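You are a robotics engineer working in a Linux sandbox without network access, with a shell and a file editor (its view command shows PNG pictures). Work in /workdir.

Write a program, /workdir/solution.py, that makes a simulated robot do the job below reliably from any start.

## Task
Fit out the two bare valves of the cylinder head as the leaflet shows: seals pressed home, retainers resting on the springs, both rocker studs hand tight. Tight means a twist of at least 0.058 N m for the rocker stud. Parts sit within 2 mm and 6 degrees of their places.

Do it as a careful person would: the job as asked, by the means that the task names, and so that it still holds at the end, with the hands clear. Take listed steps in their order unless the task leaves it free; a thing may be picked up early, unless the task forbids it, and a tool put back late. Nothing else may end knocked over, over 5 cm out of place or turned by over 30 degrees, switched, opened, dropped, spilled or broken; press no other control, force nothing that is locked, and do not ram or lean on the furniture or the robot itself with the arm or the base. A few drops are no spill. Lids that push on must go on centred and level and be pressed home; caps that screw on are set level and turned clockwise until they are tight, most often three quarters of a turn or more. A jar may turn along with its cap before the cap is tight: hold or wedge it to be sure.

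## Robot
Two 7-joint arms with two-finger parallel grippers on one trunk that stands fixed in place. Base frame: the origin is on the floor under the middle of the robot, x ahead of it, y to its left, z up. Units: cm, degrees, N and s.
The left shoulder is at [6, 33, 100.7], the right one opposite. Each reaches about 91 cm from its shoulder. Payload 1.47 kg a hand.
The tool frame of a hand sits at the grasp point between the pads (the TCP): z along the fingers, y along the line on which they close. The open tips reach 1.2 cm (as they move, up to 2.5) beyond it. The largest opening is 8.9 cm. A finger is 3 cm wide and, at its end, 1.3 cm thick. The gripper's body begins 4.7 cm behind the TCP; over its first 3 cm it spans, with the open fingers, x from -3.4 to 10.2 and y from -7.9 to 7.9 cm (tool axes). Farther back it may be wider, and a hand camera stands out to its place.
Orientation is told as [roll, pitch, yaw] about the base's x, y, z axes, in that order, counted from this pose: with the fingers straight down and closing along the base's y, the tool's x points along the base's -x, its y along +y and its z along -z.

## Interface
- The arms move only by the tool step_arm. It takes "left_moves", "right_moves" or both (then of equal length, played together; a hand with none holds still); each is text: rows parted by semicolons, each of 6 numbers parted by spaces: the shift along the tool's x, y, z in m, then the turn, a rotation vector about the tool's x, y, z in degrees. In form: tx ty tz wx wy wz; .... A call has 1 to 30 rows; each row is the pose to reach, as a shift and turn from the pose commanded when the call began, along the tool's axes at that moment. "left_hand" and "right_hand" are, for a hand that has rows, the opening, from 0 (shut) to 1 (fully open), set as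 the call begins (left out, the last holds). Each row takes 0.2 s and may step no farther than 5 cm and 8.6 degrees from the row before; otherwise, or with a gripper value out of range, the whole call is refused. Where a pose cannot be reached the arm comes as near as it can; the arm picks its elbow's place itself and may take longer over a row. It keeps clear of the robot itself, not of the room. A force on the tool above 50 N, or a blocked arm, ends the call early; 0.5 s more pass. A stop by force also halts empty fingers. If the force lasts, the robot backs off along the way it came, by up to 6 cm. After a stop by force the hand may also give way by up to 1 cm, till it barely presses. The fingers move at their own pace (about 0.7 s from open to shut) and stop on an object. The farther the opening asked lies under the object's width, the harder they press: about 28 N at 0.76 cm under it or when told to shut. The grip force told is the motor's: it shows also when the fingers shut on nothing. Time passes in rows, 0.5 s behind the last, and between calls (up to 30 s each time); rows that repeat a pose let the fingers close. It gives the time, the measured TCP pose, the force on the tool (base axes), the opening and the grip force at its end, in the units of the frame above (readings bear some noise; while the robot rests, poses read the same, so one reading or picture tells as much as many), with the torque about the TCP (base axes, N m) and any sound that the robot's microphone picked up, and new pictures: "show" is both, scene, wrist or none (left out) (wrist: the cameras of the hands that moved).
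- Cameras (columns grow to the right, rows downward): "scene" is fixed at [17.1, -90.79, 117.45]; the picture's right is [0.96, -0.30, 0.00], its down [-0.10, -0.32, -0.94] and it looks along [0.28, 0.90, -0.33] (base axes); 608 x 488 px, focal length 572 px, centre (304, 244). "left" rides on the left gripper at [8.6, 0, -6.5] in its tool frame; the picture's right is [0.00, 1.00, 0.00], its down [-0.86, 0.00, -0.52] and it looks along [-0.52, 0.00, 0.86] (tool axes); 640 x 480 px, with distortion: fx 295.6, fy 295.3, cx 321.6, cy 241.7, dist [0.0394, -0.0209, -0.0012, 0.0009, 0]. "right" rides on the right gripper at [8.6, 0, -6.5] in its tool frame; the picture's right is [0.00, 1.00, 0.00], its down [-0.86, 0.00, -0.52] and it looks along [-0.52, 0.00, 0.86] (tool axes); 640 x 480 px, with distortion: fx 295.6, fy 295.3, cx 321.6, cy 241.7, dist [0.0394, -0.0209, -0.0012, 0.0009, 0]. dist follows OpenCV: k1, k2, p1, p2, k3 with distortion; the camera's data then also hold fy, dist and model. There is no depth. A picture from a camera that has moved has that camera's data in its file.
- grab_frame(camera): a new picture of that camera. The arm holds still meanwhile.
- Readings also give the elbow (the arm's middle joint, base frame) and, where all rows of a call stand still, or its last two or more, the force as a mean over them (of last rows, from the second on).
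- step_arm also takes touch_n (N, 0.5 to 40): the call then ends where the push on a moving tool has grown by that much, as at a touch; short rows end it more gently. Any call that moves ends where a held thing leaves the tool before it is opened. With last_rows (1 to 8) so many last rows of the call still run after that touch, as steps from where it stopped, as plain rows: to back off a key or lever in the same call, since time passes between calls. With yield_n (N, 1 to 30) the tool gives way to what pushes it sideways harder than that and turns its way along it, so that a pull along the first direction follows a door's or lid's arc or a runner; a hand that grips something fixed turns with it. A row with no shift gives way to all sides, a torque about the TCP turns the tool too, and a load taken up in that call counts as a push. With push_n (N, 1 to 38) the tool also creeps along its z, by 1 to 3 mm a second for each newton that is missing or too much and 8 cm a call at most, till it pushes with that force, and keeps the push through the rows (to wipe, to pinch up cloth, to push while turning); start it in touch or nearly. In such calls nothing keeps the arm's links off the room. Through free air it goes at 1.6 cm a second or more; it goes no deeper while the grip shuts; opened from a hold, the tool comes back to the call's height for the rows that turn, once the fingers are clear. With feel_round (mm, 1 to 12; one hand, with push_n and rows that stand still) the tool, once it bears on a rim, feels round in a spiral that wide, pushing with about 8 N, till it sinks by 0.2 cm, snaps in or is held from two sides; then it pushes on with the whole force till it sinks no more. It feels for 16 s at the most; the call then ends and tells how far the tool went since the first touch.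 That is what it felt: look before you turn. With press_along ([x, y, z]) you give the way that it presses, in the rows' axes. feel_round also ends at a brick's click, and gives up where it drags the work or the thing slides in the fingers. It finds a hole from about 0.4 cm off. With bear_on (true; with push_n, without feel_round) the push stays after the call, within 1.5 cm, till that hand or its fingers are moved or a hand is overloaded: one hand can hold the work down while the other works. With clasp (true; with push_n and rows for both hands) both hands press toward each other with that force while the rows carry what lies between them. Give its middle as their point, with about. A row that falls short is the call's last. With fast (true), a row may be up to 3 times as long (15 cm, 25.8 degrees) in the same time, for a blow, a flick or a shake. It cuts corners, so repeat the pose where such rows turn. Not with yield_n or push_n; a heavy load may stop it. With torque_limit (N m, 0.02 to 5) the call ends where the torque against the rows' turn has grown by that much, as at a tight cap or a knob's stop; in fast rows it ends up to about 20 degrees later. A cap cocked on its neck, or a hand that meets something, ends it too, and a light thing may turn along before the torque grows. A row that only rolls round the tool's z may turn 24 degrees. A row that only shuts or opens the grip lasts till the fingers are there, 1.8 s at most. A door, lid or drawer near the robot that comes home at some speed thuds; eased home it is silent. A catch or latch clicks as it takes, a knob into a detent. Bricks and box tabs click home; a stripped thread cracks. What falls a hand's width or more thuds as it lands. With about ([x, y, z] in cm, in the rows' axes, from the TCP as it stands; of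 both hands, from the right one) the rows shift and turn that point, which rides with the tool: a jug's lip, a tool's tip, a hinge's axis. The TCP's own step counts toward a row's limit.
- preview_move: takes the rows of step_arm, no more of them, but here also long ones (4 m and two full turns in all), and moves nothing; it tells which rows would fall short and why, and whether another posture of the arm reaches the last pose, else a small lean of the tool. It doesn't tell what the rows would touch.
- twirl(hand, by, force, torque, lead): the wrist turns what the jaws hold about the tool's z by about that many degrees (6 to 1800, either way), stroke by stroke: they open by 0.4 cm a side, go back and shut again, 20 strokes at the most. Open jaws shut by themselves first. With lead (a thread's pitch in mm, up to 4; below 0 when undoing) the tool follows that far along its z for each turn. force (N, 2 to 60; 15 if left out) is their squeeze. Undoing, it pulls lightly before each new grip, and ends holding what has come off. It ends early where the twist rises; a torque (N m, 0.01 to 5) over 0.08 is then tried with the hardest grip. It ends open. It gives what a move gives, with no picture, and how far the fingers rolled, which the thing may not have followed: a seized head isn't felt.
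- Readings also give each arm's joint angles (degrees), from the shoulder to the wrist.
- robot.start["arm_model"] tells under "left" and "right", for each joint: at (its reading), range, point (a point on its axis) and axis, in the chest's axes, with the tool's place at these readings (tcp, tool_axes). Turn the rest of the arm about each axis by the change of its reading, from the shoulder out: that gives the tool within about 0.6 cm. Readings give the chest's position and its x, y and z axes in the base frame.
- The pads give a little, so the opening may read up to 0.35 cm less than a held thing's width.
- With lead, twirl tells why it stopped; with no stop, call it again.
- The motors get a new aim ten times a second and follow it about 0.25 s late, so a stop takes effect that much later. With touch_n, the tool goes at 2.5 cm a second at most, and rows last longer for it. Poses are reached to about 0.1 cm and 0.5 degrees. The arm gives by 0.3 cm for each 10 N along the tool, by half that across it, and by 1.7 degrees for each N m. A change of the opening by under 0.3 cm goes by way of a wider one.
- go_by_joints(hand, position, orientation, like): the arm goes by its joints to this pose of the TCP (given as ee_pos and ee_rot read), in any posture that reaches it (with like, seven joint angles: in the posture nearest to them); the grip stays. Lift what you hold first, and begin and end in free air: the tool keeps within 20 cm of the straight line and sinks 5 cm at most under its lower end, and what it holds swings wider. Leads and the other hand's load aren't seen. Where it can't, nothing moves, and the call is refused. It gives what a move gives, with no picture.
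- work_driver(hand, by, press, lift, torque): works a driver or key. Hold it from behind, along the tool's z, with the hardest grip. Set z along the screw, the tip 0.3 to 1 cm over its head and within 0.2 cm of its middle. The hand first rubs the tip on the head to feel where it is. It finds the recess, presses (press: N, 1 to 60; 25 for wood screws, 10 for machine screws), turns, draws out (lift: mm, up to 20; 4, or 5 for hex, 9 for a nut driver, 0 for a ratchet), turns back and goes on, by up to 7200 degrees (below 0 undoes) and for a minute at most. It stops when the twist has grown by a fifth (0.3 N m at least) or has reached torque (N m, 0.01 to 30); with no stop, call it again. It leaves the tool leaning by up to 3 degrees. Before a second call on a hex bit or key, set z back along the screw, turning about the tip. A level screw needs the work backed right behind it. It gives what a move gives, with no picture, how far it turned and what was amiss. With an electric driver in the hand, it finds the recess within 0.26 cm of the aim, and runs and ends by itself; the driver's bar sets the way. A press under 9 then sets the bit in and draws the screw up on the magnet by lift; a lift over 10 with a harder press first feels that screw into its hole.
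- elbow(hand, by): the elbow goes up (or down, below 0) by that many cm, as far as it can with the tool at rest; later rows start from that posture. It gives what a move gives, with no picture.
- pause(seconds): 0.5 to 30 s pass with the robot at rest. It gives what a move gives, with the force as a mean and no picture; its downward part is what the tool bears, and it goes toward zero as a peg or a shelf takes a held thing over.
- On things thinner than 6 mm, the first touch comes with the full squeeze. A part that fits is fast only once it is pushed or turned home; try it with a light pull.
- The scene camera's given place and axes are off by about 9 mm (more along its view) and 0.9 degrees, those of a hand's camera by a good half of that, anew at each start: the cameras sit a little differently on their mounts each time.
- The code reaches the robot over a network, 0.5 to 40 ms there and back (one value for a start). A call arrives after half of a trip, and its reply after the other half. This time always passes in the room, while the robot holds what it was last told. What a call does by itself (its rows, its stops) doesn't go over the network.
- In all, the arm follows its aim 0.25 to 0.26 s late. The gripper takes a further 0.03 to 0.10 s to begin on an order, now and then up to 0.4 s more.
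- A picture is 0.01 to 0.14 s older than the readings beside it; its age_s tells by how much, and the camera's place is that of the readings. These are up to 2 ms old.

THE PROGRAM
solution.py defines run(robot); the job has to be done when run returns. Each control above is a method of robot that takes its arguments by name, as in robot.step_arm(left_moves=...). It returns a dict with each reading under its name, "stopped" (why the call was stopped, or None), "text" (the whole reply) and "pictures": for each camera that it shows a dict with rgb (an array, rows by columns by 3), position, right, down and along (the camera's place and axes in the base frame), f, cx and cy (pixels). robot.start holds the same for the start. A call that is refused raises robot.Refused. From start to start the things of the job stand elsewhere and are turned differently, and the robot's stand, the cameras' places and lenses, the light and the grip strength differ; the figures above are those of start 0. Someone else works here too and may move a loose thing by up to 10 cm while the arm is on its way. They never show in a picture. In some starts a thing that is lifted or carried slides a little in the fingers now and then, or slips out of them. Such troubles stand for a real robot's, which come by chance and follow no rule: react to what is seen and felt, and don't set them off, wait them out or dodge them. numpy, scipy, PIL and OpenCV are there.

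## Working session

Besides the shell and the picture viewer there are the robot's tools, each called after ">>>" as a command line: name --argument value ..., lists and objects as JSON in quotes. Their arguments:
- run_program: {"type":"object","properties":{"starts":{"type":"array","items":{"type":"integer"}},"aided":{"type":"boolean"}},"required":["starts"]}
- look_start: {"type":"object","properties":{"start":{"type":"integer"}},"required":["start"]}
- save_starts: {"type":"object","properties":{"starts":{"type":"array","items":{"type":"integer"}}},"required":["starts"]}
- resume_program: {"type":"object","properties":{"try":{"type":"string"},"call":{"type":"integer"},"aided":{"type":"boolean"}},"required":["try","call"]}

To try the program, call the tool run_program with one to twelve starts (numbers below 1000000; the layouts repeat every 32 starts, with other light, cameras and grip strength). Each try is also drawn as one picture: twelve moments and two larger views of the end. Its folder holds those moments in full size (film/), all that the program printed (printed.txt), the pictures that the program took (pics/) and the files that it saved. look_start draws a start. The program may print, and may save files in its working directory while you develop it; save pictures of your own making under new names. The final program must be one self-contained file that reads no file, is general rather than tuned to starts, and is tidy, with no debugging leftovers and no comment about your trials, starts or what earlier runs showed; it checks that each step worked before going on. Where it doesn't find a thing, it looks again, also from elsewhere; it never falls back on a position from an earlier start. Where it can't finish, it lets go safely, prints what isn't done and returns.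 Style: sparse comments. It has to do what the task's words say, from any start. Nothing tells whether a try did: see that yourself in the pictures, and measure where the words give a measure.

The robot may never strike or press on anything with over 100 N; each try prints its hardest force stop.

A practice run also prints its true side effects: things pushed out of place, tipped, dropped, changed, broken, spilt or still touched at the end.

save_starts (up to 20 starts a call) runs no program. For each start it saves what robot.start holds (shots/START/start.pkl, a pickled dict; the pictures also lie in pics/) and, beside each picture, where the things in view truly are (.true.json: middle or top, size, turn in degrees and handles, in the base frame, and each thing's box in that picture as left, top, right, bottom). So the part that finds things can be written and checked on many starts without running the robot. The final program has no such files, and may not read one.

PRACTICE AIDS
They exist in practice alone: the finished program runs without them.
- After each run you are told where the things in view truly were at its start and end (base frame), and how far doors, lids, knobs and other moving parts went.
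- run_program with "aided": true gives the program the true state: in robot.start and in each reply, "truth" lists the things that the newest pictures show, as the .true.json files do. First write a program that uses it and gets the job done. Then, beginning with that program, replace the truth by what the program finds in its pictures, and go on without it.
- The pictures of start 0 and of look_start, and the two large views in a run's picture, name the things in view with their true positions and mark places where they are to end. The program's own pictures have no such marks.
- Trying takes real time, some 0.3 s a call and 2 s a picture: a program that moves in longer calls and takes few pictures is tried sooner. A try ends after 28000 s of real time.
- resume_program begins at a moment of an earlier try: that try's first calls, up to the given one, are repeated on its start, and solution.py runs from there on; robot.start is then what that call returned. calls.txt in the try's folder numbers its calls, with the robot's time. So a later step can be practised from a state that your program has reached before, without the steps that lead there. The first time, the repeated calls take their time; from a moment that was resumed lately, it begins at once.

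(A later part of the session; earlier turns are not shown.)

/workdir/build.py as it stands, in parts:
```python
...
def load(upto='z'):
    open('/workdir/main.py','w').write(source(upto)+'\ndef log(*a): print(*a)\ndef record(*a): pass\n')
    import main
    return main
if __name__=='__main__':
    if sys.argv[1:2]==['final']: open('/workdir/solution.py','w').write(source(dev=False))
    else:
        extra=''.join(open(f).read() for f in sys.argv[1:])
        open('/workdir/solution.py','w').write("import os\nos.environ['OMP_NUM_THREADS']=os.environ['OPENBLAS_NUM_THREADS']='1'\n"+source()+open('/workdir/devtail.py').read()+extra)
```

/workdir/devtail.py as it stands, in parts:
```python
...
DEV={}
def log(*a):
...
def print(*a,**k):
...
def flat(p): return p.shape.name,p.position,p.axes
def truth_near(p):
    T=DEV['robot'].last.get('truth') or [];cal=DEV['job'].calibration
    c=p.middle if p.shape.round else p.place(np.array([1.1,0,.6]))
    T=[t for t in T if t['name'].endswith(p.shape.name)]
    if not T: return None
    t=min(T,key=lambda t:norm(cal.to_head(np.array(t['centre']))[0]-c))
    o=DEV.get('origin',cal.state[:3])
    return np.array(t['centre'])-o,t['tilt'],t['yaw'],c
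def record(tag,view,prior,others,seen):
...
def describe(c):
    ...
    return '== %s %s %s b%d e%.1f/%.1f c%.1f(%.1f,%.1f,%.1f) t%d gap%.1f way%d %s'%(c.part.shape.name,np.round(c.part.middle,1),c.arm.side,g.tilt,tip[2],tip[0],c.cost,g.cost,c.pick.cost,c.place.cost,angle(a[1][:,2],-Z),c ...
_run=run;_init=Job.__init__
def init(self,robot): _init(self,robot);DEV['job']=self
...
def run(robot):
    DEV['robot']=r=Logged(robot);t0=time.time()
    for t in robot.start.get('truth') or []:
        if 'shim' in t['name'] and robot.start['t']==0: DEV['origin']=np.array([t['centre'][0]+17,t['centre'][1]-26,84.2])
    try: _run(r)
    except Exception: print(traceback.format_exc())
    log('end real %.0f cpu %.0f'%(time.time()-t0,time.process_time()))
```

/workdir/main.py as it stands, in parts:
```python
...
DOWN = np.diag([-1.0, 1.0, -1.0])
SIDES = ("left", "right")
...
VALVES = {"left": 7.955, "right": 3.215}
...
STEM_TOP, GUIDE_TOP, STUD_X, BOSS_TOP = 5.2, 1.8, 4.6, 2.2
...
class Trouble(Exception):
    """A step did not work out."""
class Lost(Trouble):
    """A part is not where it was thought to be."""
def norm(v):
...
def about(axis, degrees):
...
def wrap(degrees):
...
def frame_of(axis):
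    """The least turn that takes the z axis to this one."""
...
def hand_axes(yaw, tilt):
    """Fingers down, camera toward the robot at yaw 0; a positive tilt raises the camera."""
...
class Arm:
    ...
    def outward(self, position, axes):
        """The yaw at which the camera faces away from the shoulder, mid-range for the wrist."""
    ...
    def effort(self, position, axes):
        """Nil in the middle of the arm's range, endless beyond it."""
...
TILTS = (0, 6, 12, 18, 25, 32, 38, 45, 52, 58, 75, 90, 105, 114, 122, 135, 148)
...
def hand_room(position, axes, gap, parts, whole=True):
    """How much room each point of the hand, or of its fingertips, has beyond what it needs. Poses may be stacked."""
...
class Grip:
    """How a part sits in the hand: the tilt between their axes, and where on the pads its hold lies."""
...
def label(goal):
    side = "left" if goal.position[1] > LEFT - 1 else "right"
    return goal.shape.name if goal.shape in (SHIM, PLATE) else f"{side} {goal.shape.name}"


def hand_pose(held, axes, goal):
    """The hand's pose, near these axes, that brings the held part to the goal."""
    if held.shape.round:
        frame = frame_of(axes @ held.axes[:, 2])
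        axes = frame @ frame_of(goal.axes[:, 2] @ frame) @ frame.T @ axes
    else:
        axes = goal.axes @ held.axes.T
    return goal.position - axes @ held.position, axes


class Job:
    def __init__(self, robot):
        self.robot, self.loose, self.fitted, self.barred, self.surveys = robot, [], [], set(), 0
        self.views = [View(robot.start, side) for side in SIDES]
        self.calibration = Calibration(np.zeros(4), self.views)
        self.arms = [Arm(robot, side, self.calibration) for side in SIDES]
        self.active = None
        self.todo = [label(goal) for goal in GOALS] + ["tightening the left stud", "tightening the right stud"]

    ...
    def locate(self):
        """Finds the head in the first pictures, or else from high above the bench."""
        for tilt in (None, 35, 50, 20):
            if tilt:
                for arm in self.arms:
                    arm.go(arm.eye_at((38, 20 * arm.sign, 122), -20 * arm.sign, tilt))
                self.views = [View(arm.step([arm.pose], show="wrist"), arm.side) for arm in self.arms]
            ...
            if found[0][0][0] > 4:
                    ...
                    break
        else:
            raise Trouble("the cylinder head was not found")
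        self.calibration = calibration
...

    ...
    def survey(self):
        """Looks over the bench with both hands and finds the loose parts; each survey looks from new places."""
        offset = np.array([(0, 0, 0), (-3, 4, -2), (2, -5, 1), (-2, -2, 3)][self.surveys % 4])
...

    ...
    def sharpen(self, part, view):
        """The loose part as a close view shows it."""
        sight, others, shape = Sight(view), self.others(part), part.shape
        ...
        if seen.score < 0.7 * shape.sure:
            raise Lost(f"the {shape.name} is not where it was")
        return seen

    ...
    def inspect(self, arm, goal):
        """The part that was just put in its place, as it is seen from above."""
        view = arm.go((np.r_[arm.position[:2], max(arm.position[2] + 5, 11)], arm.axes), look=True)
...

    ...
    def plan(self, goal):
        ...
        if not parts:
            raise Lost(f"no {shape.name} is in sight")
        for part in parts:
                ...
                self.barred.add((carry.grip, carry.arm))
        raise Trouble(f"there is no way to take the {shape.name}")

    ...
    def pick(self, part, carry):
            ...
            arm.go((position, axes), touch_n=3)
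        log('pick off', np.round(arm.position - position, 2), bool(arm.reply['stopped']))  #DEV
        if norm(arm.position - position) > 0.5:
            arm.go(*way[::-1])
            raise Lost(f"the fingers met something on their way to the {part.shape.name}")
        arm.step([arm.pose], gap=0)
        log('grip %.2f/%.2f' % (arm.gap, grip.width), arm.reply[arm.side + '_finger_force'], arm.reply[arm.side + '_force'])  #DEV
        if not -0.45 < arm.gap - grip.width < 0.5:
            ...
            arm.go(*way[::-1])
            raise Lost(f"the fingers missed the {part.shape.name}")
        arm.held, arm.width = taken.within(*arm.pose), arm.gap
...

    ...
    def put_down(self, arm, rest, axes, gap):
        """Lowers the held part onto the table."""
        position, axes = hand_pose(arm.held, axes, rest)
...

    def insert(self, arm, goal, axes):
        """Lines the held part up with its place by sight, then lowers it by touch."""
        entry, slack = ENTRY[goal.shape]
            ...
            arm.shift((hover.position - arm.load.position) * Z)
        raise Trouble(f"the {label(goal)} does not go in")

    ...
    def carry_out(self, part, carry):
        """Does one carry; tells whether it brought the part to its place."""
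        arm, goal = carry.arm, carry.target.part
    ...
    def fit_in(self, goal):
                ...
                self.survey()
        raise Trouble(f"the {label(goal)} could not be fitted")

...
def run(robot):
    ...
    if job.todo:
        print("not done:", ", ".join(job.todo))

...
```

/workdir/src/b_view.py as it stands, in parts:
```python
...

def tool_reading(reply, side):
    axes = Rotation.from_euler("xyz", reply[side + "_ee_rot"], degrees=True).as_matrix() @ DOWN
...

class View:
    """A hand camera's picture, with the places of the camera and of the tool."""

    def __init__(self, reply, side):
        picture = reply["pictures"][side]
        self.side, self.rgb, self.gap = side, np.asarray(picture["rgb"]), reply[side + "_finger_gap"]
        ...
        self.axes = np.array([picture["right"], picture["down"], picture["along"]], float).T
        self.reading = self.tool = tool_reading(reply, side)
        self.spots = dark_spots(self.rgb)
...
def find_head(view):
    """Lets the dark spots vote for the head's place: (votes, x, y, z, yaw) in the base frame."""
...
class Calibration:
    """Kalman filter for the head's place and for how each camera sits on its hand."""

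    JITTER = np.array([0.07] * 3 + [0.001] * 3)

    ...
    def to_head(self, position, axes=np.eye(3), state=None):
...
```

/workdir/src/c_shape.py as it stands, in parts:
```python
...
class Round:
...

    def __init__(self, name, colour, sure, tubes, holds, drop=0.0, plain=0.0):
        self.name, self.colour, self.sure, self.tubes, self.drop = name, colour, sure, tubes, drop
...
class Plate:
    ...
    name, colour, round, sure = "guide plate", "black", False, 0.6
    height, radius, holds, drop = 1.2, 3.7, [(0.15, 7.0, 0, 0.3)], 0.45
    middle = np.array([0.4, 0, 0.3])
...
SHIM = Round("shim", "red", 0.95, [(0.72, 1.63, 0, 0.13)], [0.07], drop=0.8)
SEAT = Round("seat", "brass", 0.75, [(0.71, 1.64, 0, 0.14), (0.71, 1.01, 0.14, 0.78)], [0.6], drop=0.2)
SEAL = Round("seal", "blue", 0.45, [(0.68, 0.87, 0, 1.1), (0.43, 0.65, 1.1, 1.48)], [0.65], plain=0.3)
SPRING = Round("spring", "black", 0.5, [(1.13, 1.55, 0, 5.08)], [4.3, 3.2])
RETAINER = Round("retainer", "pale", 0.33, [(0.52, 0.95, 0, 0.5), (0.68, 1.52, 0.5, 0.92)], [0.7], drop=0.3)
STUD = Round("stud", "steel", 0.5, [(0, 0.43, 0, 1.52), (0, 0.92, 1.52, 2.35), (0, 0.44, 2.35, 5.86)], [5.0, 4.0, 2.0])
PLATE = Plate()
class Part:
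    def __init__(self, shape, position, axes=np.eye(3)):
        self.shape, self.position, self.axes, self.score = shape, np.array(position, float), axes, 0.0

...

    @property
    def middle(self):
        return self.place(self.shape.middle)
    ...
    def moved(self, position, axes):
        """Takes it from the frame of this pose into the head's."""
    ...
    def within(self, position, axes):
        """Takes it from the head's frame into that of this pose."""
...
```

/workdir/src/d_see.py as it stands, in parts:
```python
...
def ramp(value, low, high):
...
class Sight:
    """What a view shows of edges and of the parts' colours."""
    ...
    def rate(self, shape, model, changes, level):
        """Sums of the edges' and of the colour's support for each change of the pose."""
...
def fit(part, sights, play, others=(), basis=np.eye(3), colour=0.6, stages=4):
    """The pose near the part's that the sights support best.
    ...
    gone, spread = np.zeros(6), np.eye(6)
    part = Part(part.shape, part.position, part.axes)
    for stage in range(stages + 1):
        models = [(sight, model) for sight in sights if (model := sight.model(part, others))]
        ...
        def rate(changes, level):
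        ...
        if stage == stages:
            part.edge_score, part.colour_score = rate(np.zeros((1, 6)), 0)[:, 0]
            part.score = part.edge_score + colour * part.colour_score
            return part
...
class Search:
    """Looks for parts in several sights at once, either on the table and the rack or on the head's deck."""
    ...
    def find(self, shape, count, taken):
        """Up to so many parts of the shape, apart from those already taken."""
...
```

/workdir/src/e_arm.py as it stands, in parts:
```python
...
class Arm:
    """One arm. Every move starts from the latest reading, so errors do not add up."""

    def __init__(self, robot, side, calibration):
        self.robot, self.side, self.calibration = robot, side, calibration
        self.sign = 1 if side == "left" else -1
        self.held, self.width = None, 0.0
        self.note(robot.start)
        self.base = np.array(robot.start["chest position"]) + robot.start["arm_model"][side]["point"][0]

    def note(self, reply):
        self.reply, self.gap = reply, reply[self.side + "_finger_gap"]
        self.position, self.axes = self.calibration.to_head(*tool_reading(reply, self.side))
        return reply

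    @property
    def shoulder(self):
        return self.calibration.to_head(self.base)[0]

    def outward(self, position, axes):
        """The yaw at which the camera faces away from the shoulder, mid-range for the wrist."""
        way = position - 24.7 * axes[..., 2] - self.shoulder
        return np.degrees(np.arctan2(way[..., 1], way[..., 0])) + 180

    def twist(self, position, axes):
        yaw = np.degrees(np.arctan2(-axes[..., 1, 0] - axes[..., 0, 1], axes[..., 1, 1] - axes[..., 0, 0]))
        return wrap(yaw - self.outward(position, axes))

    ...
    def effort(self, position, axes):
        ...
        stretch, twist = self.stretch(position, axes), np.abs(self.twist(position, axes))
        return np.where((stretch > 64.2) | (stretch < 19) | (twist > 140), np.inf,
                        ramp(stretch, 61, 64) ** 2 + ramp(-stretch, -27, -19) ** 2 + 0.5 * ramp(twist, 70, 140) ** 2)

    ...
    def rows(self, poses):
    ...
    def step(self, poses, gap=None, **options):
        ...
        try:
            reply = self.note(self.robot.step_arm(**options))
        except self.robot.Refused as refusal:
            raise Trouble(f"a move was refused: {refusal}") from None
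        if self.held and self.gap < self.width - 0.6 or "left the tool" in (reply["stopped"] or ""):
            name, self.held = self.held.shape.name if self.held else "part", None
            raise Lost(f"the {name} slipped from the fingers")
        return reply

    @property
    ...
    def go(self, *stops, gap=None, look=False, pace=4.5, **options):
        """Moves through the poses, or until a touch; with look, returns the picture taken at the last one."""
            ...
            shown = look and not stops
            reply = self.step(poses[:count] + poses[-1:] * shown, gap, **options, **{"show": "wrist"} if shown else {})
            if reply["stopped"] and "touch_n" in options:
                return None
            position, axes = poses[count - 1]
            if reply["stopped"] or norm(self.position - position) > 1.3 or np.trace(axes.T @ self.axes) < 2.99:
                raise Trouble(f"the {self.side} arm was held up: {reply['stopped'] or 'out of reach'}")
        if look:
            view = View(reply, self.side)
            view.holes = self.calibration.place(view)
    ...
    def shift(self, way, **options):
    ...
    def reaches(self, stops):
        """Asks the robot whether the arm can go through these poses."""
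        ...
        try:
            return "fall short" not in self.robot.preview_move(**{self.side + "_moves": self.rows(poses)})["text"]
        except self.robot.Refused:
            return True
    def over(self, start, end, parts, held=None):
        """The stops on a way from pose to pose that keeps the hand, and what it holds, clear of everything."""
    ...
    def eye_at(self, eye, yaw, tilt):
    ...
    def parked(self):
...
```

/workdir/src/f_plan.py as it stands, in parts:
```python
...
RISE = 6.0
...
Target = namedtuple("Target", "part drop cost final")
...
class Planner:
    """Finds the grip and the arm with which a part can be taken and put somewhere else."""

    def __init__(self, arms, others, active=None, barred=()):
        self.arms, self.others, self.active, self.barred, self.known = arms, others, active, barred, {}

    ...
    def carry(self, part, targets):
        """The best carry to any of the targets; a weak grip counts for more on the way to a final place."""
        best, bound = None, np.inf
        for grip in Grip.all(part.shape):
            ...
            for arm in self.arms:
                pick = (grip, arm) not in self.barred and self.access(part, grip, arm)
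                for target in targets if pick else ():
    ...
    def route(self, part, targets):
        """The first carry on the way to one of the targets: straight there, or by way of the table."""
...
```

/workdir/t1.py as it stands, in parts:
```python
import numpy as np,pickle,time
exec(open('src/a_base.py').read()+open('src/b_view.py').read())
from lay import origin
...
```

```bash
cd /workdir && python3 - <<'E'
s=open('src/b_view.py').read()
a=s.index("def tool_reading");b=s.index("class View:")
s=s[:a]+s[b:]
s=s.replace("def __init__(self, reply, side):\n        picture","def __init__(self, reply, side, reading):\n        picture")
s=s.replace("self.reading = self.tool = tool_reading(reply, side)","self.reading = self.tool = reading")
s=s.replace("JITTER = np.array([0.07] * 3","JITTER = np.array([0.045] * 3")
open('src/b_view.py','w').write(s)

s=open('src/e_arm.py').read()
a=s.index("    def __init__");b=s.index("    @property\n    def shoulder")
s=s[:a]+'''    def __init__(self, robot, side, calibration):
        self.robot, self.side, self.calibration = robot, side, calibration
        self.sign = 1 if side == "left" else -1
        self.model = robot.start["arm_model"][side]
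        self.base = np.array(robot.start["chest position"]) + self.model["point"][0]
        self.held, self.width, self.barred = None, 0.0, []
        self.note(robot.start)

    def note(self, reply):
        """Takes in a reply. The joint angles give the TCP with less noise than its own reading."""
        model, side = self.model, self.side
        tcp = np.array(model["tcp"], float)
        for now, then, point, axis in [*zip(reply[side + "_joint angles"], model["at"], model["point"], model["axis"])][::-1]:
            tcp = point + about(np.array(axis), now - then) @ (tcp - point)
        tcp = reply["chest position"] + tcp @ np.array(reply["chest axes"])
        self.reading = (0.75 * tcp + 0.25 * np.array(reply[side + "_ee_pos"]),
                        Rotation.from_euler("xyz", reply[side + "_ee_rot"], degrees=True).as_matrix() @ DOWN)
        self.reply, self.gap, self.stopped = reply, reply[side + "_finger_gap"], reply.get("stopped") or ""
        self.position, self.axes = self.calibration.to_head(*self.reading)

    def view(self):
        return View(self.reply, self.side, self.reading)

'''+s[b:]
s=s.replace('''        return np.where((stretch > 64.2) | (stretch < 19) | (twist > 140), np.inf,
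                        ramp(stretch, 61, 64) ** 2 + ramp(-stretch, -27, -19) ** 2 + 0.5 * ramp(twist, 70, 140) ** 2)''',
'''        out = (stretch > 64.2) | (stretch < 19) | (twist > 140)
        for spot, barred in self.barred:
            out = out | (norm(position - spot) < 8) & ((axes * barred).sum((-1, -2)) > 2.7)
        return np.where(out, np.inf, ramp(stretch, 61, 64) ** 2 + ramp(-stretch, -30, -19) ** 2 + 0.5 * ramp(twist, 70, 140) ** 2)''')
s=s.replace('''            reply = self.note(self.robot.step_arm(**options))''','''            self.note(self.robot.step_arm(**options))''')
s=s.replace('''"left the tool" in (reply["stopped"] or ""):''','''"left the tool" in self.stopped:''')
s=s.replace('''slipped from the fingers")
        return reply
''','''slipped from the fingers")
''')
s=s.replace('''            reply = self.step(poses[:count]''','''            self.step(poses[:count]''')
s=s.replace('''if reply["stopped"] and "touch_n" in options''','''if self.stopped and "touch_n" in options''')
s=s.replace('''if reply["stopped"] or norm(''','''if self.stopped or norm(''').replace("{reply['stopped'] or 'out of reach'}","{self.stopped or 'out of reach'}")
s=s.replace("view = View(reply, self.side)","view = self.view()")
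s=s.replace('''            return "fall short" not in self.robot.preview_move(**{self.side + "_moves": self.rows(poses)})["text"]
''','''            text = self.robot.preview_move(**{self.side + "_moves": self.rows(poses)})["text"]
            if "fall short" in text: log(text[:200])  #DEV
            return "fall short" not in text
''')
open('src/e_arm.py','w').write(s)

s=open('src/f_plan.py').read()
s=s.replace('''    def __init__(self, arms, others, active=None, barred=()):
        self.arms, self.others, self.active, self.barred, self.known = arms, others, active, barred, {}''','''    def __init__(self, arms, others, active):
        self.arms, self.others, self.active, self.known = arms, others, active, {}''')
s=s.replace("pick = (grip, arm) not in self.barred and self.access(part, grip, arm)","pick = self.access(part, grip, arm)")
open('src/f_plan.py','w').write(s)
s=open('src/c_shape.py').read()
s=s.replace("[(0.15, 7.0, 0, 0.3)], 0.45","[(0.15, 7.0, 0, 0.3)], 0.2")
open('src/c_shape.py','w').write(s)
E
cat > src/g_job.py <<'E'
# ---------------------------------------------------------------- the job

LEFT, RIGHT = VALVES.values()
THREAD, LEAD = 1.1, 0.18
# The parts in their places, in the leaflet's order; the studs as they stand before they are screwed in.
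GOALS = [Part(shape, place) for shape, *place in [
    (SHIM, 0, LEFT, 0), (PLATE, STUD_X, (LEFT + RIGHT) / 2, BOSS_TOP),
    (SEAT, 0, LEFT, 0.15), (SEAT, 0, RIGHT, 0), (STUD, STUD_X, LEFT, 2.15), (STUD, STUD_X, RIGHT, 2.15),
    (SEAL, 0, LEFT, 1.05), (SEAL, 0, RIGHT, 1.05), (SPRING, 0, LEFT, 0.32), (SPRING, 0, RIGHT, 0.17),
    (RETAINER, 0, LEFT, 4.92), (RETAINER, 0, RIGHT, 4.77)]]
# For each shape: the height at which it first meets something on its way down, and how far
# above its place it may stop and still be past every rim for sure.
ENTRY = {SHIM: (STEM_TOP, 1.2), PLATE: (BOSS_TOP + 0.3, 0.6), SEAT: (STEM_TOP, 0.45), STUD: (2.5, 0.0),
         SEAL: (STEM_TOP, 2.0), SPRING: (STEM_TOP, 0.3), RETAINER: (5.4, 0.0)}


def label(goal):
    side = "left" if goal.position[1] > LEFT - 1 else "right"
    return goal.shape.name if goal.shape in (SHIM, PLATE) else f"{side} {goal.shape.name}"


def hand_pose(held, axes, goal):
    """The hand's pose, near these axes, that brings the held part to the goal."""
    if held.shape.round:
        frame = frame_of(axes @ held.axes[:, 2])
        axes = frame @ frame_of(goal.axes[:, 2] @ frame) @ frame.T @ axes
    else:
        axes = goal.axes @ held.axes.T
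    return goal.position - axes @ held.position, axes


def best(parts):
    return max(parts, key=lambda part: part.score)


def plain_to_see(part):
    return part.score > 0.7 * part.shape.sure or part.edge_score > 0.3


class Job:
    def __init__(self, robot):
        self.calibration = Calibration(np.zeros(4), [])
        self.arms = [Arm(robot, side, self.calibration) for side in SIDES]
        self.active, self.loose, self.fitted, self.surveys = None, [], [], 0
        self.todo = [label(goal) for goal in GOALS] + ["tightening the left stud", "tightening the right stud"]

    def others(self, part=None):
        return [other for other in self.loose + self.fitted if other is not part]

    def use(self, arm):
        """Gets the other arm out of this one's way."""
        if self.active is not arm:
            self.park()
            self.active = arm
            arm.note(arm.reply)

    def travel(self, arm, pose, **options):
        self.use(arm)
        return arm.go(*arm.over(arm.pose, pose, self.others(), arm.held), **options)

    def park(self):
        if self.active:
            self.travel(self.active, self.active.parked())
        self.active = None

    # ------------------------------------------------------------ looking

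    def locate(self):
        """Finds the head in the first pictures, or else from high above the bench."""
        for tilt in (None, 35, 50, 20):
            for arm in self.arms if tilt else ():
                arm.go((np.array([45, 20 * arm.sign, 115]), hand_axes(-20 * arm.sign, tilt - 20)), look=True)
            views = [arm.view() for arm in self.arms]
            found = sorted(((find_head(view), view) for view in views), key=lambda pair: -pair[0][0])
            if found[0][0][0] > 4:
                calibration = Calibration(found[0][0][1:], views)
                if max([calibration.place(view) for _, view in found]) > 4:
                    break
        else:
            raise Trouble("the cylinder head was not found")
        self.calibration, self.active = calibration, self.arms[0]
        for arm in self.arms:
            arm.calibration = calibration
            arm.note(arm.reply)

    def survey(self):
        """Looks over the bench with both hands and finds the loose parts; each survey looks from new places."""
        offset = np.array([(0, 0, 0), (-2, 4, -2), (2, -5, 1), (0, 2, 3)][self.surveys % 4])
        self.surveys += 1
        views = []
        for arm in sorted(self.arms, key=lambda arm: (arm is self.active) == (self.surveys == 1)):
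            s = arm.sign
            poses = [arm.eye_at(offset + (x, y * s, z), yaw * s, tilt) for x, y, z, yaw, tilt in [
                (-20, -6, 15, 90, 12), (-20, 15, 15, 90, 12), (-6, 9, 21, 130, 35), (-6, 5, 21, 230, 35),
                (-23, 12, 15, -90, 12), (-23, 33, 15, -90, 12)]]
            for pose in poses[::-1] if arm.twist(*arm.pose) * s > 0 else poses:
                try:
                    views.append(self.travel(arm, pose, gap=8.9, look=True))
                except Trouble as trouble:
                    print(trouble)
        for view in views:
            self.calibration.place(view, learn=False)
        sights = [Sight(view) for view in views]
        self.loose = []
        for deck in (False, True):
            wanted = [shape for shape in (SHIM, SEAL, SEAT, PLATE, SPRING, STUD, RETAINER) if self.missing(shape)]
            search = wanted and Search(sights, deck)
            for shape in wanted:
                found = search.find(shape, self.missing(shape), self.others())
                self.loose += [part for part in found if part.score > (1 + 0.2 * deck) * shape.sure]
        log('survey', [v.holes for v in views], np.round(self.calibration.state[:3], 2), ' '.join('%s%.2f' % (p.shape.name[-4:], p.score) for p in self.loose))  #DEV
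        record_survey(views, self)  #DEV

    def missing(self, shape):
        return sum(goal.shape is shape for goal in GOALS) - sum(part.shape is shape for part in self.others())

    def sharpen(self, part, view):
        """The loose part as a close view shows it."""
        sight, others, shape = Sight(view), self.others(part), part.shape
        if not sight.model(part, others):
            return part
        tilt = 5 if shape.height < 1 else 3 if 3 < part.lean < 177 else 0.3
        spin = 3 if shape is PLATE or 45 < part.lean < 135 else 0
        seen = best(fit(part, [sight], (play, play, 0.03, tilt, tilt, spin), others) for play in (0.15, 0.45))
        record('pick', view, part, others, seen)  #DEV
        if not plain_to_see(seen):
            raise Lost(f"the {shape.name} is not where it was")
        return seen

    def look_at_load(self, arm, pose):
        """Moves to the pose and sees how the part sits in the fingers: as it was taken, or after a slide."""
        view = arm.go(pose, look=True)
        sights, others, load = [Sight(view)], self.others(), arm.taken.moved(*arm.pose)
        seen = fit(load, sights, (0.12, 0.04, 0.05, 0.4, 2 if load.shape.height < 1 else 0.6, 0.3), others, arm.axes)
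        slid = best(fit(Part(load.shape, load.position - drop * Z, load.axes), sights, (0.25, 0.05, 0.2, 1, 5, 1), others, arm.axes)
                    for drop in (0, 0.45, 0.9))
        record('held', view, load, others, seen)  #DEV
        if slid.score > seen.score + 0.04:
            log('SLID %.2f' % slid.score, np.round(slid.middle - load.middle, 2), round(slid.lean))  #DEV
            seen, arm.taken = slid, slid.within(*arm.pose)
        arm.held = seen.within(*arm.pose)

    def inspect(self, arm, goal):
        """The part that was just put in its place, as it is seen from above."""
        shape = goal.shape
        view = arm.go((np.r_[arm.position[:2], max(arm.position[2] + 5, 11)], arm.axes), look=True)
        sights, others = [Sight(view)], self.others()
        if shape is PLATE:
            seen = best(fit(goal, sights, (play, play, 0.02, 0.5, 0.5, 10 * play), others) for play in (0.15, 0.45))
        else:
            seen = fit(goal, sights, (0.05, 0.05, 0.1, 1.5, 1.5, 0), others)
            high = best(fit(Part(shape, goal.position + lift * Z), sights, (0.1, 0.1, 0.2, 6, 6, 0), others)
                        for lift in np.arange(0.35, ENTRY[shape][0] - goal.position[2] + 0.4, 0.6))
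            seen = high if high.score > seen.score + 0.05 else seen
        record('placed', view, goal, others, seen)  #DEV
        if not plain_to_see(seen):
            raise Lost(f"the {label(goal)} is not in its place")
        return seen

    # ------------------------------------------------------------ handling

    def plan(self, goal):
        """The next part to take, and its carry: toward the goal, or out of the way of the part that is wanted."""
        shape = goal.shape
        parts = sorted((part for part in self.loose if part.shape is shape),
                       key=lambda part: (norm(part.position[:2] - goal.position[:2]) > 1, part.lean > 35))
        if not parts:
            raise Lost(f"no {shape.name} is in sight")
        jobs = [(part, [Target(goal, shape.drop, 0, True)]) for part in parts]
        near = sorted(self.loose, key=lambda other: norm(other.middle - parts[0].middle))
        jobs += [(other, []) for other in near[1:] if norm(other.middle - parts[0].middle) < 7]
        for part, targets in jobs:
            planner = Planner(self.arms, self.others(part), self.active)
            for _ in range(8):
                carry = planner.route(part, targets)
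                if not carry:
                    break
                log('plan', describe(carry))  #DEV
                if self.in_reach(part, carry):
                    return part, carry
        raise Lost(f"there is no way to take the {shape.name}")

    def in_reach(self, part, carry):
        """Asks the robot about the carry, and bars the pose that it cannot reach."""
        arm, grip = carry.arm, carry.grip
        self.use(arm)
        pick, place = grip.pose(carry.part, carry.pick.spin), grip.pose(carry.target.part, carry.place.spin)
        before, after, above = [(pose[0] + way[-1], pose[1]) for pose, way in (
            (pick, carry.pick.empty), (pick, carry.pick.laden), (place, carry.place.laden))]
        first = arm.over(arm.pose, before, self.others()) + [pick, after]
        if arm.reaches(first + arm.over(after, above, self.others(part), carry.part.within(*pick)) + [place]):
            return True
        arm.barred.append(place if arm.reaches(first) else pick)
        return False

    def pick(self, part, carry):
        arm, grip, access = carry.arm, carry.grip, carry.pick
        position, axes = grip.pose(carry.part, access.spin)
        view = self.travel(arm, (position + access.empty[-1], axes), gap=access.gap, look=True)
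        seen = self.sharpen(part, view)
        self.loose[self.loose.index(part)] = seen
        taken = carry.part.within(part.position, part.axes).moved(seen.position, seen.axes)
        position, axes = hand_pose(carry.part.within(position, axes), axes, taken)
        way = [(position + offset, axes) for offset in access.empty[:0:-1]]
        arm.go(*way[1:], (position + access.empty[1] * min(1, 1.2 / norm(access.empty[1])), axes), touch_n=3)
        if not arm.stopped:
            arm.go((position, axes), touch_n=3)
        log('pick off', np.round(arm.position - position, 2), bool(arm.stopped))  #DEV
        if norm(arm.position - position) > 0.55:
            arm.go(*[pose for pose in way[::-1] if pose[0][2] > arm.position[2]])
            arm.barred.append((position, axes))
            raise Lost(f"the fingers met something on their way to the {part.shape.name}")
        arm.step([arm.pose], gap=0)
        log('grip %.2f/%.2f' % (arm.gap, grip.width), arm.reply[arm.side + '_finger_force'], arm.reply[arm.side + '_force'])  #DEV
        if not -0.45 < arm.gap - grip.width < 0.5:
            arm.step([arm.pose], gap=access.gap)
            arm.go(*way[::-1])
            raise Lost(f"the fingers missed the {part.shape.name}")
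        arm.held = arm.taken = taken.within(*arm.pose)
        arm.held.position[1] -= arm.held.middle[1]
        arm.width = arm.gap
        self.loose.remove(seen)
        arm.go(*[(position + offset, axes) for offset in access.laden[1:]], pace=2)

    def release(self, arm, gap):
        arm.held = None
        arm.step([arm.pose], gap=gap)

    def put_down(self, arm, rest, axes, gap):
        """Lowers the held part onto the table."""
        position, axes = hand_pose(arm.held, axes, rest)
        self.travel(arm, (position + 4 * Z, axes))
        self.look_at_load(arm, (position + 2 * Z, axes))
        position, axes = hand_pose(arm.held, axes, rest)
        arm.go((position + 0.8 * Z, axes), (position - 0.5 * Z, axes), touch_n=2)
        self.loose.append(Part(rest.shape, np.r_[arm.load.position[:2], rest.position[2]], rest.axes))
        self.release(arm, gap)
        arm.shift(RISE * Z)

    def insert(self, arm, goal, axes):
        """Lines the held part up with its place by sight, then lowers it by touch."""
        hover = Part(goal.shape, np.r_[goal.position[:2], ENTRY[goal.shape][0] + 0.9])
        position, axes = hand_pose(arm.held, axes, hover)
        self.travel(arm, (position + 2.5 * Z, axes))
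        for _ in range(3):
            for _ in range(3):
                self.look_at_load(arm, hand_pose(arm.held, axes, hover))
                if norm(arm.load.position[:2] - goal.position[:2]) < 0.25 and arm.load.lean < 3:
                    break
            arm.go(hand_pose(arm.held, axes, Part(goal.shape, hover.position - 0.4 * Z)), touch_n=3)
            if self.lower(arm, goal):
                return
            arm.shift((hover.position - arm.load.position) * Z)
        raise Trouble(f"the {label(goal)} does not go in")

    def lower(self, arm, goal):
        """Brings the held part down past every rim, feeling round where it rests on one."""
        def miss():
            log('  low', np.round(arm.load.position - goal.position, 2), arm.stopped[-90:-45], 'SNAP' * ('snap' in arm.reply['text']), arm.reply[arm.side + '_force'], truth_near(arm.load, goal))  #DEV
            return arm.load.position - goal.position

        def press(force, aim=0.0):
            arm.shift(-miss() * [aim, aim, 1] - 0.6 * Z, touch_n=force, pace=1.5)

        shape, slack = goal.shape, ENTRY[goal.shape][1]
        press(3, 0.6)
        if shape is PLATE:
            for _ in range(6):
                if norm(miss()[:2]) < 0.1:
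                    break
                arm.shift(0.3 * Z - 0.6 * miss() * [1, 1, 0])
                press(2)
            return miss()[2] < slack
        for _ in range(3):
            before = miss()[2]
            if before < slack:
                break
            arm.step([arm.pose] * 2, push_n=6, feel_round=3, press_along=list(-Z @ arm.axes))
            if miss()[2] > before - 0.15 or miss()[2] < 0.25:
                break
        if shape is SEAL and miss()[2] < slack and "snap" not in arm.reply["text"]:
            press(16)
        return miss()[2] < max(slack, 0.25)

    def carry_out(self, part, carry):
        """Does one carry; tells whether it brought the part to its place."""
        arm, goal = carry.arm, carry.target.part
        self.pick(part, carry)
        axes = carry.grip.pose(goal, carry.place.spin)[1]
        if not carry.target.final:
            self.put_down(arm, goal, axes, carry.place.gap)
            return False
        self.insert(arm, goal, axes)
        self.release(arm, carry.place.gap)
        seen = self.inspect(arm, goal)
        done = norm(seen.position[:2] - goal.position[:2]) < 0.2 and seen.position[2] < goal.position[2] + 0.25 and seen.lean < 6
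        (self.fitted if done else self.loose).append(Part(goal.shape, goal.position) if done else seen)
        return done

    def fit_in(self, goal):
        for _ in range(10):
            checkpoint(self)  #DEV
            try:
                if self.carry_out(*self.plan(goal)):
                    self.todo.remove(label(goal))
                    for arm in self.arms:
                        arm.barred = []
                    return
            except Lost as trouble:
                print(trouble)
                self.survey()
        raise Trouble(f"the {label(goal)} could not be fitted")

    def run(self):
        self.locate()
        self.survey()
        for goal in GOALS:
            self.fit_in(goal)
        self.park()


def run(robot):
    job = Job(robot)
    try:
        job.run()
    except Trouble as trouble:
        print(trouble)
    if job.todo:
        print("not done:", ", ".join(job.todo))
E
python3 - <<'E'
s=open('/workdir/devtail.py').read()
s=s.replace("def truth_near(p):","def truth_near(p,goal=None):")
s=s.replace("    return np.array(t['centre'])-o,t['tilt'],t['yaw'],c","    if goal: return 'T %s l%d'%(np.round(np.array(t['centre'])-o-(c-p.position)-goal.position,2),t['tilt'])\n    return np.array(t['centre'])-o,t['tilt'],t['yaw'],c")
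s=s.replace("def log(*a):\n    r=DEV['robot']\n","def log(*a):\n    r=DEV['robot']\n    if DEV.get('prev')==(r.n,str(a)): return\n    DEV['prev']=r.n,str(a)\n")
s=s.replace("_run=run;",'''def record_survey(views,job):
    with open('surveys.pkl','ab') as f: pickle.dump((DEV['robot'].n,[v.__dict__ for v in views],[flat(p) for p in job.loose],[flat(p) for p in job.fitted],job.calibration.__dict__),f)
def checkpoint(job):
    with open('states.pkl','ab') as f: pickle.dump((DEV['robot'].n,job.calibration.__dict__,[flat(p) for p in job.loose],[flat(p) for p in job.fitted],job.todo,job.active and job.active.side,job.surveys,DEV['robot'].start['arm_model'],DEV.get('origin')),f)
def restore(robot,run,n):
    import glob
    S={s.name:s for s in(SHIM,PLATE,SEAT,STUD,SEAL,SPRING,RETAINER)}
    with open(glob.glob('/workdir/runs/'+run+'/states.pkl')[0],'rb') as f:
        while (st:=pickle.load(f))[0]!=n: pass
    robot.start['arm_model']=st[7];job=Job(robot);job.calibration.__dict__.update(st[1])
    if st[8] is not None: DEV['origin']=st[8]
    job.loose,job.fitted=[[Part(S[a],b,c) for a,b,c in l] for l in st[2:4]];job.todo=st[4];job.surveys=st[6]
    for a in job.arms:
        a.note(a.reply)
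        if a.side==st[5]: job.active=a
    return job
_run=run;''')
s=s.replace("try: _run(r)","try: (DEV.get('main') or _run)(r)")
open('/workdir/devtail.py','w').write(s)
s=open('/workdir/src/d_see.py').read()
s=s.replace('''    part = Part(part.shape, part.position, part.axes)
    for stage''','''    part = Part(part.shape, part.position, part.axes)
    for stage''')
s=s.replace('''            part.edge_score, part.colour_score = rate(np.zeros((1, 6)), 0)[:, 0]
            part.score = part.edge_score + colour * part.colour_score''','''            part.edge_score, tone = rate(np.zeros((1, 6)), 0)[:, 0]
            part.score = part.edge_score + colour * tone''')
open('/workdir/src/d_see.py','w').write(s)
s=open('/workdir/src/c_shape.py').read()
s=s.replace("self.shape, self.position, self.axes, self.score = shape, np.array(position, float), axes, 0.0","self.shape, self.position, self.axes = shape, np.array(position, float), axes\n        self.score = self.edge_score = 0.0")
open('/workdir/src/c_shape.py','w').write(s)
E
sed -i 's/best, bound = None, np.inf/best, bound = None, np.inf/' src/f_plan.py; sed -i 's/\bbest(/likeliest(/g; s/^def likeliest(parts)/def likeliest(parts)/' src/g_job.py
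cat > dv.sh <<'E'
#!/bin/bash
# dv.sh run [grep -v pattern]
for d in /workdir/runs/$1; do echo "#### $d"; sed -e 's/as was asked; the commanded pose now lies on/T/; s/ank and bears again, or is held from two side/SANK/; s/\[ */[/g; s/  */ /g; s/ \]/]/g; s/\b0\././g' $d/dev.txt | grep -v -E "${2:-ZZZZ}" | cut -c1-170; done
E
chmod +x dv.sh; python3 build.py && python3 -c "import solution"
```

```text
(no output)
```

```bash
cd /workdir && python3 - <<'E'
s=open('src/g_job.py').read()
a=s.index("    def run(self):")
b=s.index("def run(robot)")
s=s[:a]+'''    # ------------------------------------------------------------ screwing

    def stroke(self, stud):
        """The arm and the grip that can turn the stud farthest at a time, and the yaws from and to which."""
        ways = []
        for arm, tilt in product(self.arms, TILTS[:9]):
            grip = Grip(STUD, STUD.holds[0], tilt, 0.9, 0)
            yaws = arm.outward(stud.position, DOWN) + np.arange(120, -121, -5)
            positions, axes = grip.pose(stud, np.array([about(Z, yaw) for yaw in yaws]))
            free = ((arm.effort(positions + 2 * Z, axes) < 1.3)
                    & (hand_room(positions - THREAD * Z, axes, grip.width + 1.3, self.others(stud)).min(1) > 0.1))
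            ends = np.flatnonzero(np.diff(np.r_[0, free, 0])).reshape(-1, 2)
            ways += [(np.log(end - start) - tilt / 60, arm, grip, yaws[start], yaws[end - 1]) for start, end in ends if end - start > 6]
        if not ways:
            raise Trouble(f"the {label(stud)} cannot be turned")
        return max(ways, key=lambda way: way[0])[1:]

    def turn_stud(self, arm, stud, degrees, lead=0.0, **options):
        """Turns the hand clockwise about the stud; tells how far it went."""
        (position, axes), centre = arm.pose, stud.position
        steps = np.linspace(0, degrees, 1 + int(np.ceil(abs(degrees) / (20 if options.get("fast") else 8.3))))[1:]
        arm.step([(centre + about(Z, -a) @ (position - centre) - lead * a / 360 * Z, about(Z, -a) @ axes) for a in steps], **options)
        went = -np.degrees(np.arctan2(*(arm.axes @ axes.T)[1::-1, 0]))
        return degrees / 2 + wrap(went - degrees / 2)

    def screw_in(self, stud):
        checkpoint(self)  #DEV
        arm, grip, first, last = self.stroke(stud)
        log('screw', arm.side, grip.tilt, round(first - last))  #DEV
        position, axes = grip.pose(stud, about(Z, first))
        gap, turned, span, stops = grip.width + 1.0, 0.0, first - last, 0
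        self.travel(arm, (position + 3.5 * Z, axes), gap=gap, look=True)
        while turned < 3000 and stops < 2:
            arm.go((position - min(LEAD * turned / 360, THREAD) * Z, axes), touch_n=4)
            arm.step([arm.pose], gap=0)
            f0 = arm.reply[arm.side + '_force']  #DEV
            went = self.turn_stud(arm, stud, span, LEAD, torque_limit=0.1)
            turned += went
            log('  turn %d %d' % (went, turned), arm.stopped[20:70], 'g%.2f' % arm.gap, f0, arm.reply[arm.side + '_force'], arm.reply[arm.side + '_torque'], 'HEARD' * ('heard' in arm.reply['text']))  #DEV
            stops += bool(arm.stopped) and turned > 1500
            arm.step([arm.pose], gap=gap)
            if abs(went) > 1:
                self.turn_stud(arm, stud, -went, fast=True)
        arm.shift(4 * Z, look=True)
        stud.position[2] -= THREAD
        log('screwed', truth_near(stud, stud))  #DEV
        self.todo.remove("tightening the " + label(stud))

    def run(self):
        self.locate()
        self.survey()
        self.work()

    def work(self):
        for k, goal in enumerate(GOALS):
            if label(goal) in self.todo:
                self.fit_in(goal)
            for stud in [part for part in self.fitted if part.shape is STUD and k >= 5]:
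                if "tightening the " + label(stud) in self.todo:
                    self.screw_in(stud)
        self.park()


'''+s[b:]
open('src/g_job.py','w').write(s)
E
python3 build.py && python3 -c "import solution"
```

```text
(no output)
```

>>> run_program --starts '[2,7,10]' --aided true

```text
start 2: the program ran to its end; ended at 278 s after 106 calls; force stops 0; side effects: head stud is still touched; picture: runs/015_start2/film.png
truly, at the start (base frame, cm): brass spring seat middle [43.5, 17.2, 76.0], turned 90.0 degrees; black valve spring middle [49.0, -1.8, 75.5], turned 161.0 degrees; silver spring retainer middle [43.5, -8.9, 75.8], turned 90.0 degrees; brass spring seat middle [43.5, 9.4, 75.3], turned 95.0 degrees; black valve spring middle [34.1, -17.7, 75.5], turned -18.0 degrees; silver spring retainer middle [43.5, -13.5, 75.8], turned 90.0 degrees; red spring shim middle [43.5, 22.0, 75.7], turned 90.0 degrees; black guide plate middle [44.7, -25.9, 76.4], turned -87.0 degrees; blue stem seal middle [38.1, 1.8, 73.7], turned -135.0 degrees; rocker stud middle [48.0, 6.2, 75.9], turned 91.0 degrees; blue stem seal middle [50.4, 11.4, 73.7], turned -55.0 degrees; rocker stud middle [50.7, -9.9, 75.9], turned 136.0 degrees; white mailer right inner wall middle [47.5, 51.6, 73.1], turned to -0.0 degrees (shut 90.0, open 0.0); valve gear leaflet middle [89.5, -3.0, 98.3], turned -90.0 degrees
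truly, at the end (base frame, cm): brass spring seat middle [60.6, 4.0, 84.7], turned -178.0 degrees; black valve spring middle [49.0, -1.8, 75.5], turned 161.0 degrees; silver spring retainer middle [43.5, -8.9, 75.8], turned 90.0 degrees; brass spring seat middle [60.5, -0.7, 84.6], turned 134.0 degrees; black valve spring middle [34.1, -17.7, 75.5], turned -18.0 degrees; silver spring retainer middle [43.5, -13.5, 75.8], turned 90.0 degrees; black guide plate middle [66.2, 1.5, 87.0], turned -91.0 degrees; blue stem seal middle [38.1, 1.8, 73.7], turned -135.0 degrees; rocker stud middle [65.1, 4.0, 89.3], turned 23.0 degrees; blue stem seal middle [50.4, 11.4, 73.7], turned -55.0 degrees; rocker stud middle [65.1, -0.8, 89.9], turned 69.0 degrees; valve gear leaflet middle [89.5, -3.0, 98.3], turned -90.0 degrees; black cover nut middle [57.5, -63.4, 82.7], turned -90.0 degrees; gold pump cover middle [57.5, -68.0, 81.4], turned -90.0 degrees; black cover nut middle [55.7, -72.3, 82.7], turned -90.0 degrees; yellow nut driver middle [64.5, -52.0, 80.4], turned -90.0 degrees
truly, parts that move: white mailer right inner wall turns from 90 (shut) to 0 (open) degrees: -0 at the start, -0 to -0 on the way, -0 at the end; white mailer right front ear turns from 90 (shut) to 0 (open) degrees: -0 at the start, -0 to -0 on the way, -0 at the end; white mailer right wall top turns from 90 (shut) to 0 (open) degrees: -0 at the start, -0 to -0 on the way, -0 at the end; white mailer right outer wall turns from 90 (shut) to 0 (open) degrees: -0 at the start, -0 to -0 on the way, -0 at the end
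the right stud does not go in
not done: right stud, left seal, right seal, left spring, right spring, left retainer, right retainer, tightening the left stud, tightening the right stud

start 7: the program ran to its end; ended at 610 s after 171 calls; force stops 0; side effects: none; picture: runs/015_start7/film.png
truly, at the start (base frame, cm): brass spring seat middle [38.5, 27.2, 76.0], turned 90.0 degrees; black valve spring middle [31.6, 38.0, 75.5], turned 153.0 degrees; silver spring retainer middle [38.5, 1.1, 75.8], turned 90.0 degrees; brass spring seat middle [38.5, 22.6, 76.0], turned 90.0 degrees; black valve spring middle [44.1, 10.4, 75.5], turned 72.0 degrees; silver spring retainer middle [38.5, -3.5, 75.8], turned 90.0 degrees; red spring shim middle [38.5, 32.0, 75.7], turned 90.0 degrees; black guide plate middle [39.3, -17.2, 76.4], turned -90.0 degrees; blue stem seal middle [35.8, 16.1, 75.3], turned 125.0 degrees; rocker stud middle [35.4, -25.6, 75.9], turned 90.0 degrees; blue stem seal middle [32.2, 12.2, 73.7], turned -81.0 degrees; rocker stud middle [33.4, -5.2, 75.9], turned -78.0 degrees; green stem seal box middle [57.5, 57.5, 73.9], turned -95.0 degrees; white mailer right inner wall middle [42.5, 61.6, 73.1], turned to -0.0 degrees (shut 90.0, open 0.0); white mailer right wall top middle [42.5, 65.0, 73.1], turned to -0.0 degrees (shut 90.0, open 0.0); white mailer right outer wall middle [42.5, 68.5, 73.1], turned to -0.0 degrees (shut 90.0, open 0.0)
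truly, at the end (base frame, cm): brass spring seat middle [38.5, 27.2, 76.0], turned 90.0 degrees; black valve spring middle [31.6, 38.0, 75.5], turned 153.0 degrees; silver spring retainer middle [38.5, 1.1, 75.8], turned 90.0 degrees; brass spring seat middle [38.5, 22.6, 76.0], turned 90.0 degrees; black valve spring middle [44.1, 10.4, 75.5], turned 72.0 degrees; silver spring retainer middle [38.5, -3.5, 75.8], turned 90.0 degrees; red spring shim middle [55.5, 14.0, 84.3], turned -165.0 degrees; black guide plate middle [63.6, 11.1, 85.2], turned -90.0 degrees; blue stem seal middle [35.8, 16.1, 75.3], turned 125.0 degrees; rocker stud middle [35.4, -25.6, 75.9], turned 90.0 degrees; blue stem seal middle [32.2, 12.2, 73.7], turned -81.0 degrees; rocker stud middle [33.4, -5.2, 75.9], turned -78.0 degrees; black cover nut middle [52.5, -53.4, 82.7], turned -90.0 degrees; black cover nut middle [50.8, -62.3, 82.7], turned -90.0 degrees; gold pump cover middle [52.5, -57.9, 81.4], turned -90.0 degrees; black cover nut middle [54.3, -62.3, 82.7], turned -90.0 degrees
truly, parts that move: white mailer right inner wall turns from 90 (shut) to 0 (open) degrees: -0 at the start, -0 to -0 on the way, -0 at the end; white mailer right wall top turns from 90 (shut) to 0 (open) degrees: -0 at the start, -0 to -0 on the way, -0 at the end; white mailer right outer wall turns from 90 (shut) to 0 (open) degrees: -0 at the start, -0 to -0 on the way, -0 at the end; white mailer right front ear turns from 90 (shut) to 0 (open) degrees: -0 at the start, -0 to -0 on the way, -0 at the end
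the guide plate is not in its place
no guide plate is in sight
there is no way to take the guide plate
there is no way to take the guide plate
there is no way to take the guide plate
no guide plate is in sight
there is no way to take the guide plate
there is no way to take the guide plate
there is no way to take the guide plate
no guide plate is in sight
the guide plate could not be fitted
not done: guide plate, left seat, right seat, left stud, right stud, left seal, right seal, left spring, right spring, left retainer, right retainer, tightening the left stud, tightening the right stud

start 10: the program ran to its end; ended at 855 s after 428 calls; force stops 0; side effects: none; picture: runs/015_start10/film.png
truly, at the start (base frame, cm): brass spring seat middle [53.5, 7.2, 76.0], turned 90.0 degrees; black valve spring middle [46.9, -24.0, 75.5], turned -159.0 degrees; silver spring retainer middle [53.5, -18.9, 75.8], turned 90.0 degrees; brass spring seat middle [53.5, 2.6, 76.0], turned 90.0 degrees; black valve spring middle [44.4, -16.1, 75.5], turned 104.0 degrees; silver spring retainer middle [53.1, -25.4, 75.1], turned 92.0 degrees; red spring shim middle [53.5, 12.0, 75.7], turned 90.0 degrees; black guide plate middle [54.3, -37.2, 76.4], turned -90.0 degrees; blue stem seal middle [46.2, 14.9, 73.7], turned -176.0 degrees; rocker stud middle [48.6, -32.9, 75.9], turned -103.0 degrees; blue stem seal middle [57.7, -23.7, 73.7], turned 171.0 degrees; rocker stud middle [59.0, -16.8, 75.9], turned -18.0 degrees
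truly, at the end (base frame, cm): black valve spring middle [70.5, -6.0, 87.1], turned -160.0 degrees; silver spring retainer middle [70.4, -6.0, 89.5], turned 145.0 degrees; black valve spring middle [70.4, -10.8, 86.9], turned 72.0 degrees; silver spring retainer middle [70.4, -10.8, 89.4], turned 68.0 degrees; black guide plate middle [76.2, -8.4, 87.0], turned -90.0 degrees; rocker stud middle [75.1, -10.8, 88.2], turned -80.0 degrees; blue stem seal middle [70.5, -6.0, 86.0], turned 158.0 degrees; rocker stud middle [75.1, -6.0, 88.2], turned 69.0 degrees
truly, parts that move: white mailer right front ear turns from 90 (shut) to 0 (open) degrees: -0 at the start, -0 to -0 on the way, -0 at the end; white mailer front wall turns from 90 (shut) to 0 (open) degrees: 0 at the start, 0 to 0 on the way, 0 at the end; white mailer right inner wall turns from 90 (shut) to 0 (open) degrees: -0 at the start, -0 to -0 on the way, -0 at the end; white mailer right wall top turns from 90 (shut) to 0 (open) degrees: -0 at the start, -0 to -0 on the way, -0 at the end; white mailer right outer wall turns from 90 (shut) to 0 (open) degrees: -0 at the start, -0 to -0 on the way, -0 at the end; white mailer right back ear turns from 90 (shut) to 0 (open) degrees: 0 at the start, 0 to 0 on the way, 0 at the end
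the left arm was held up: out of reach
the spring is not where it was
```

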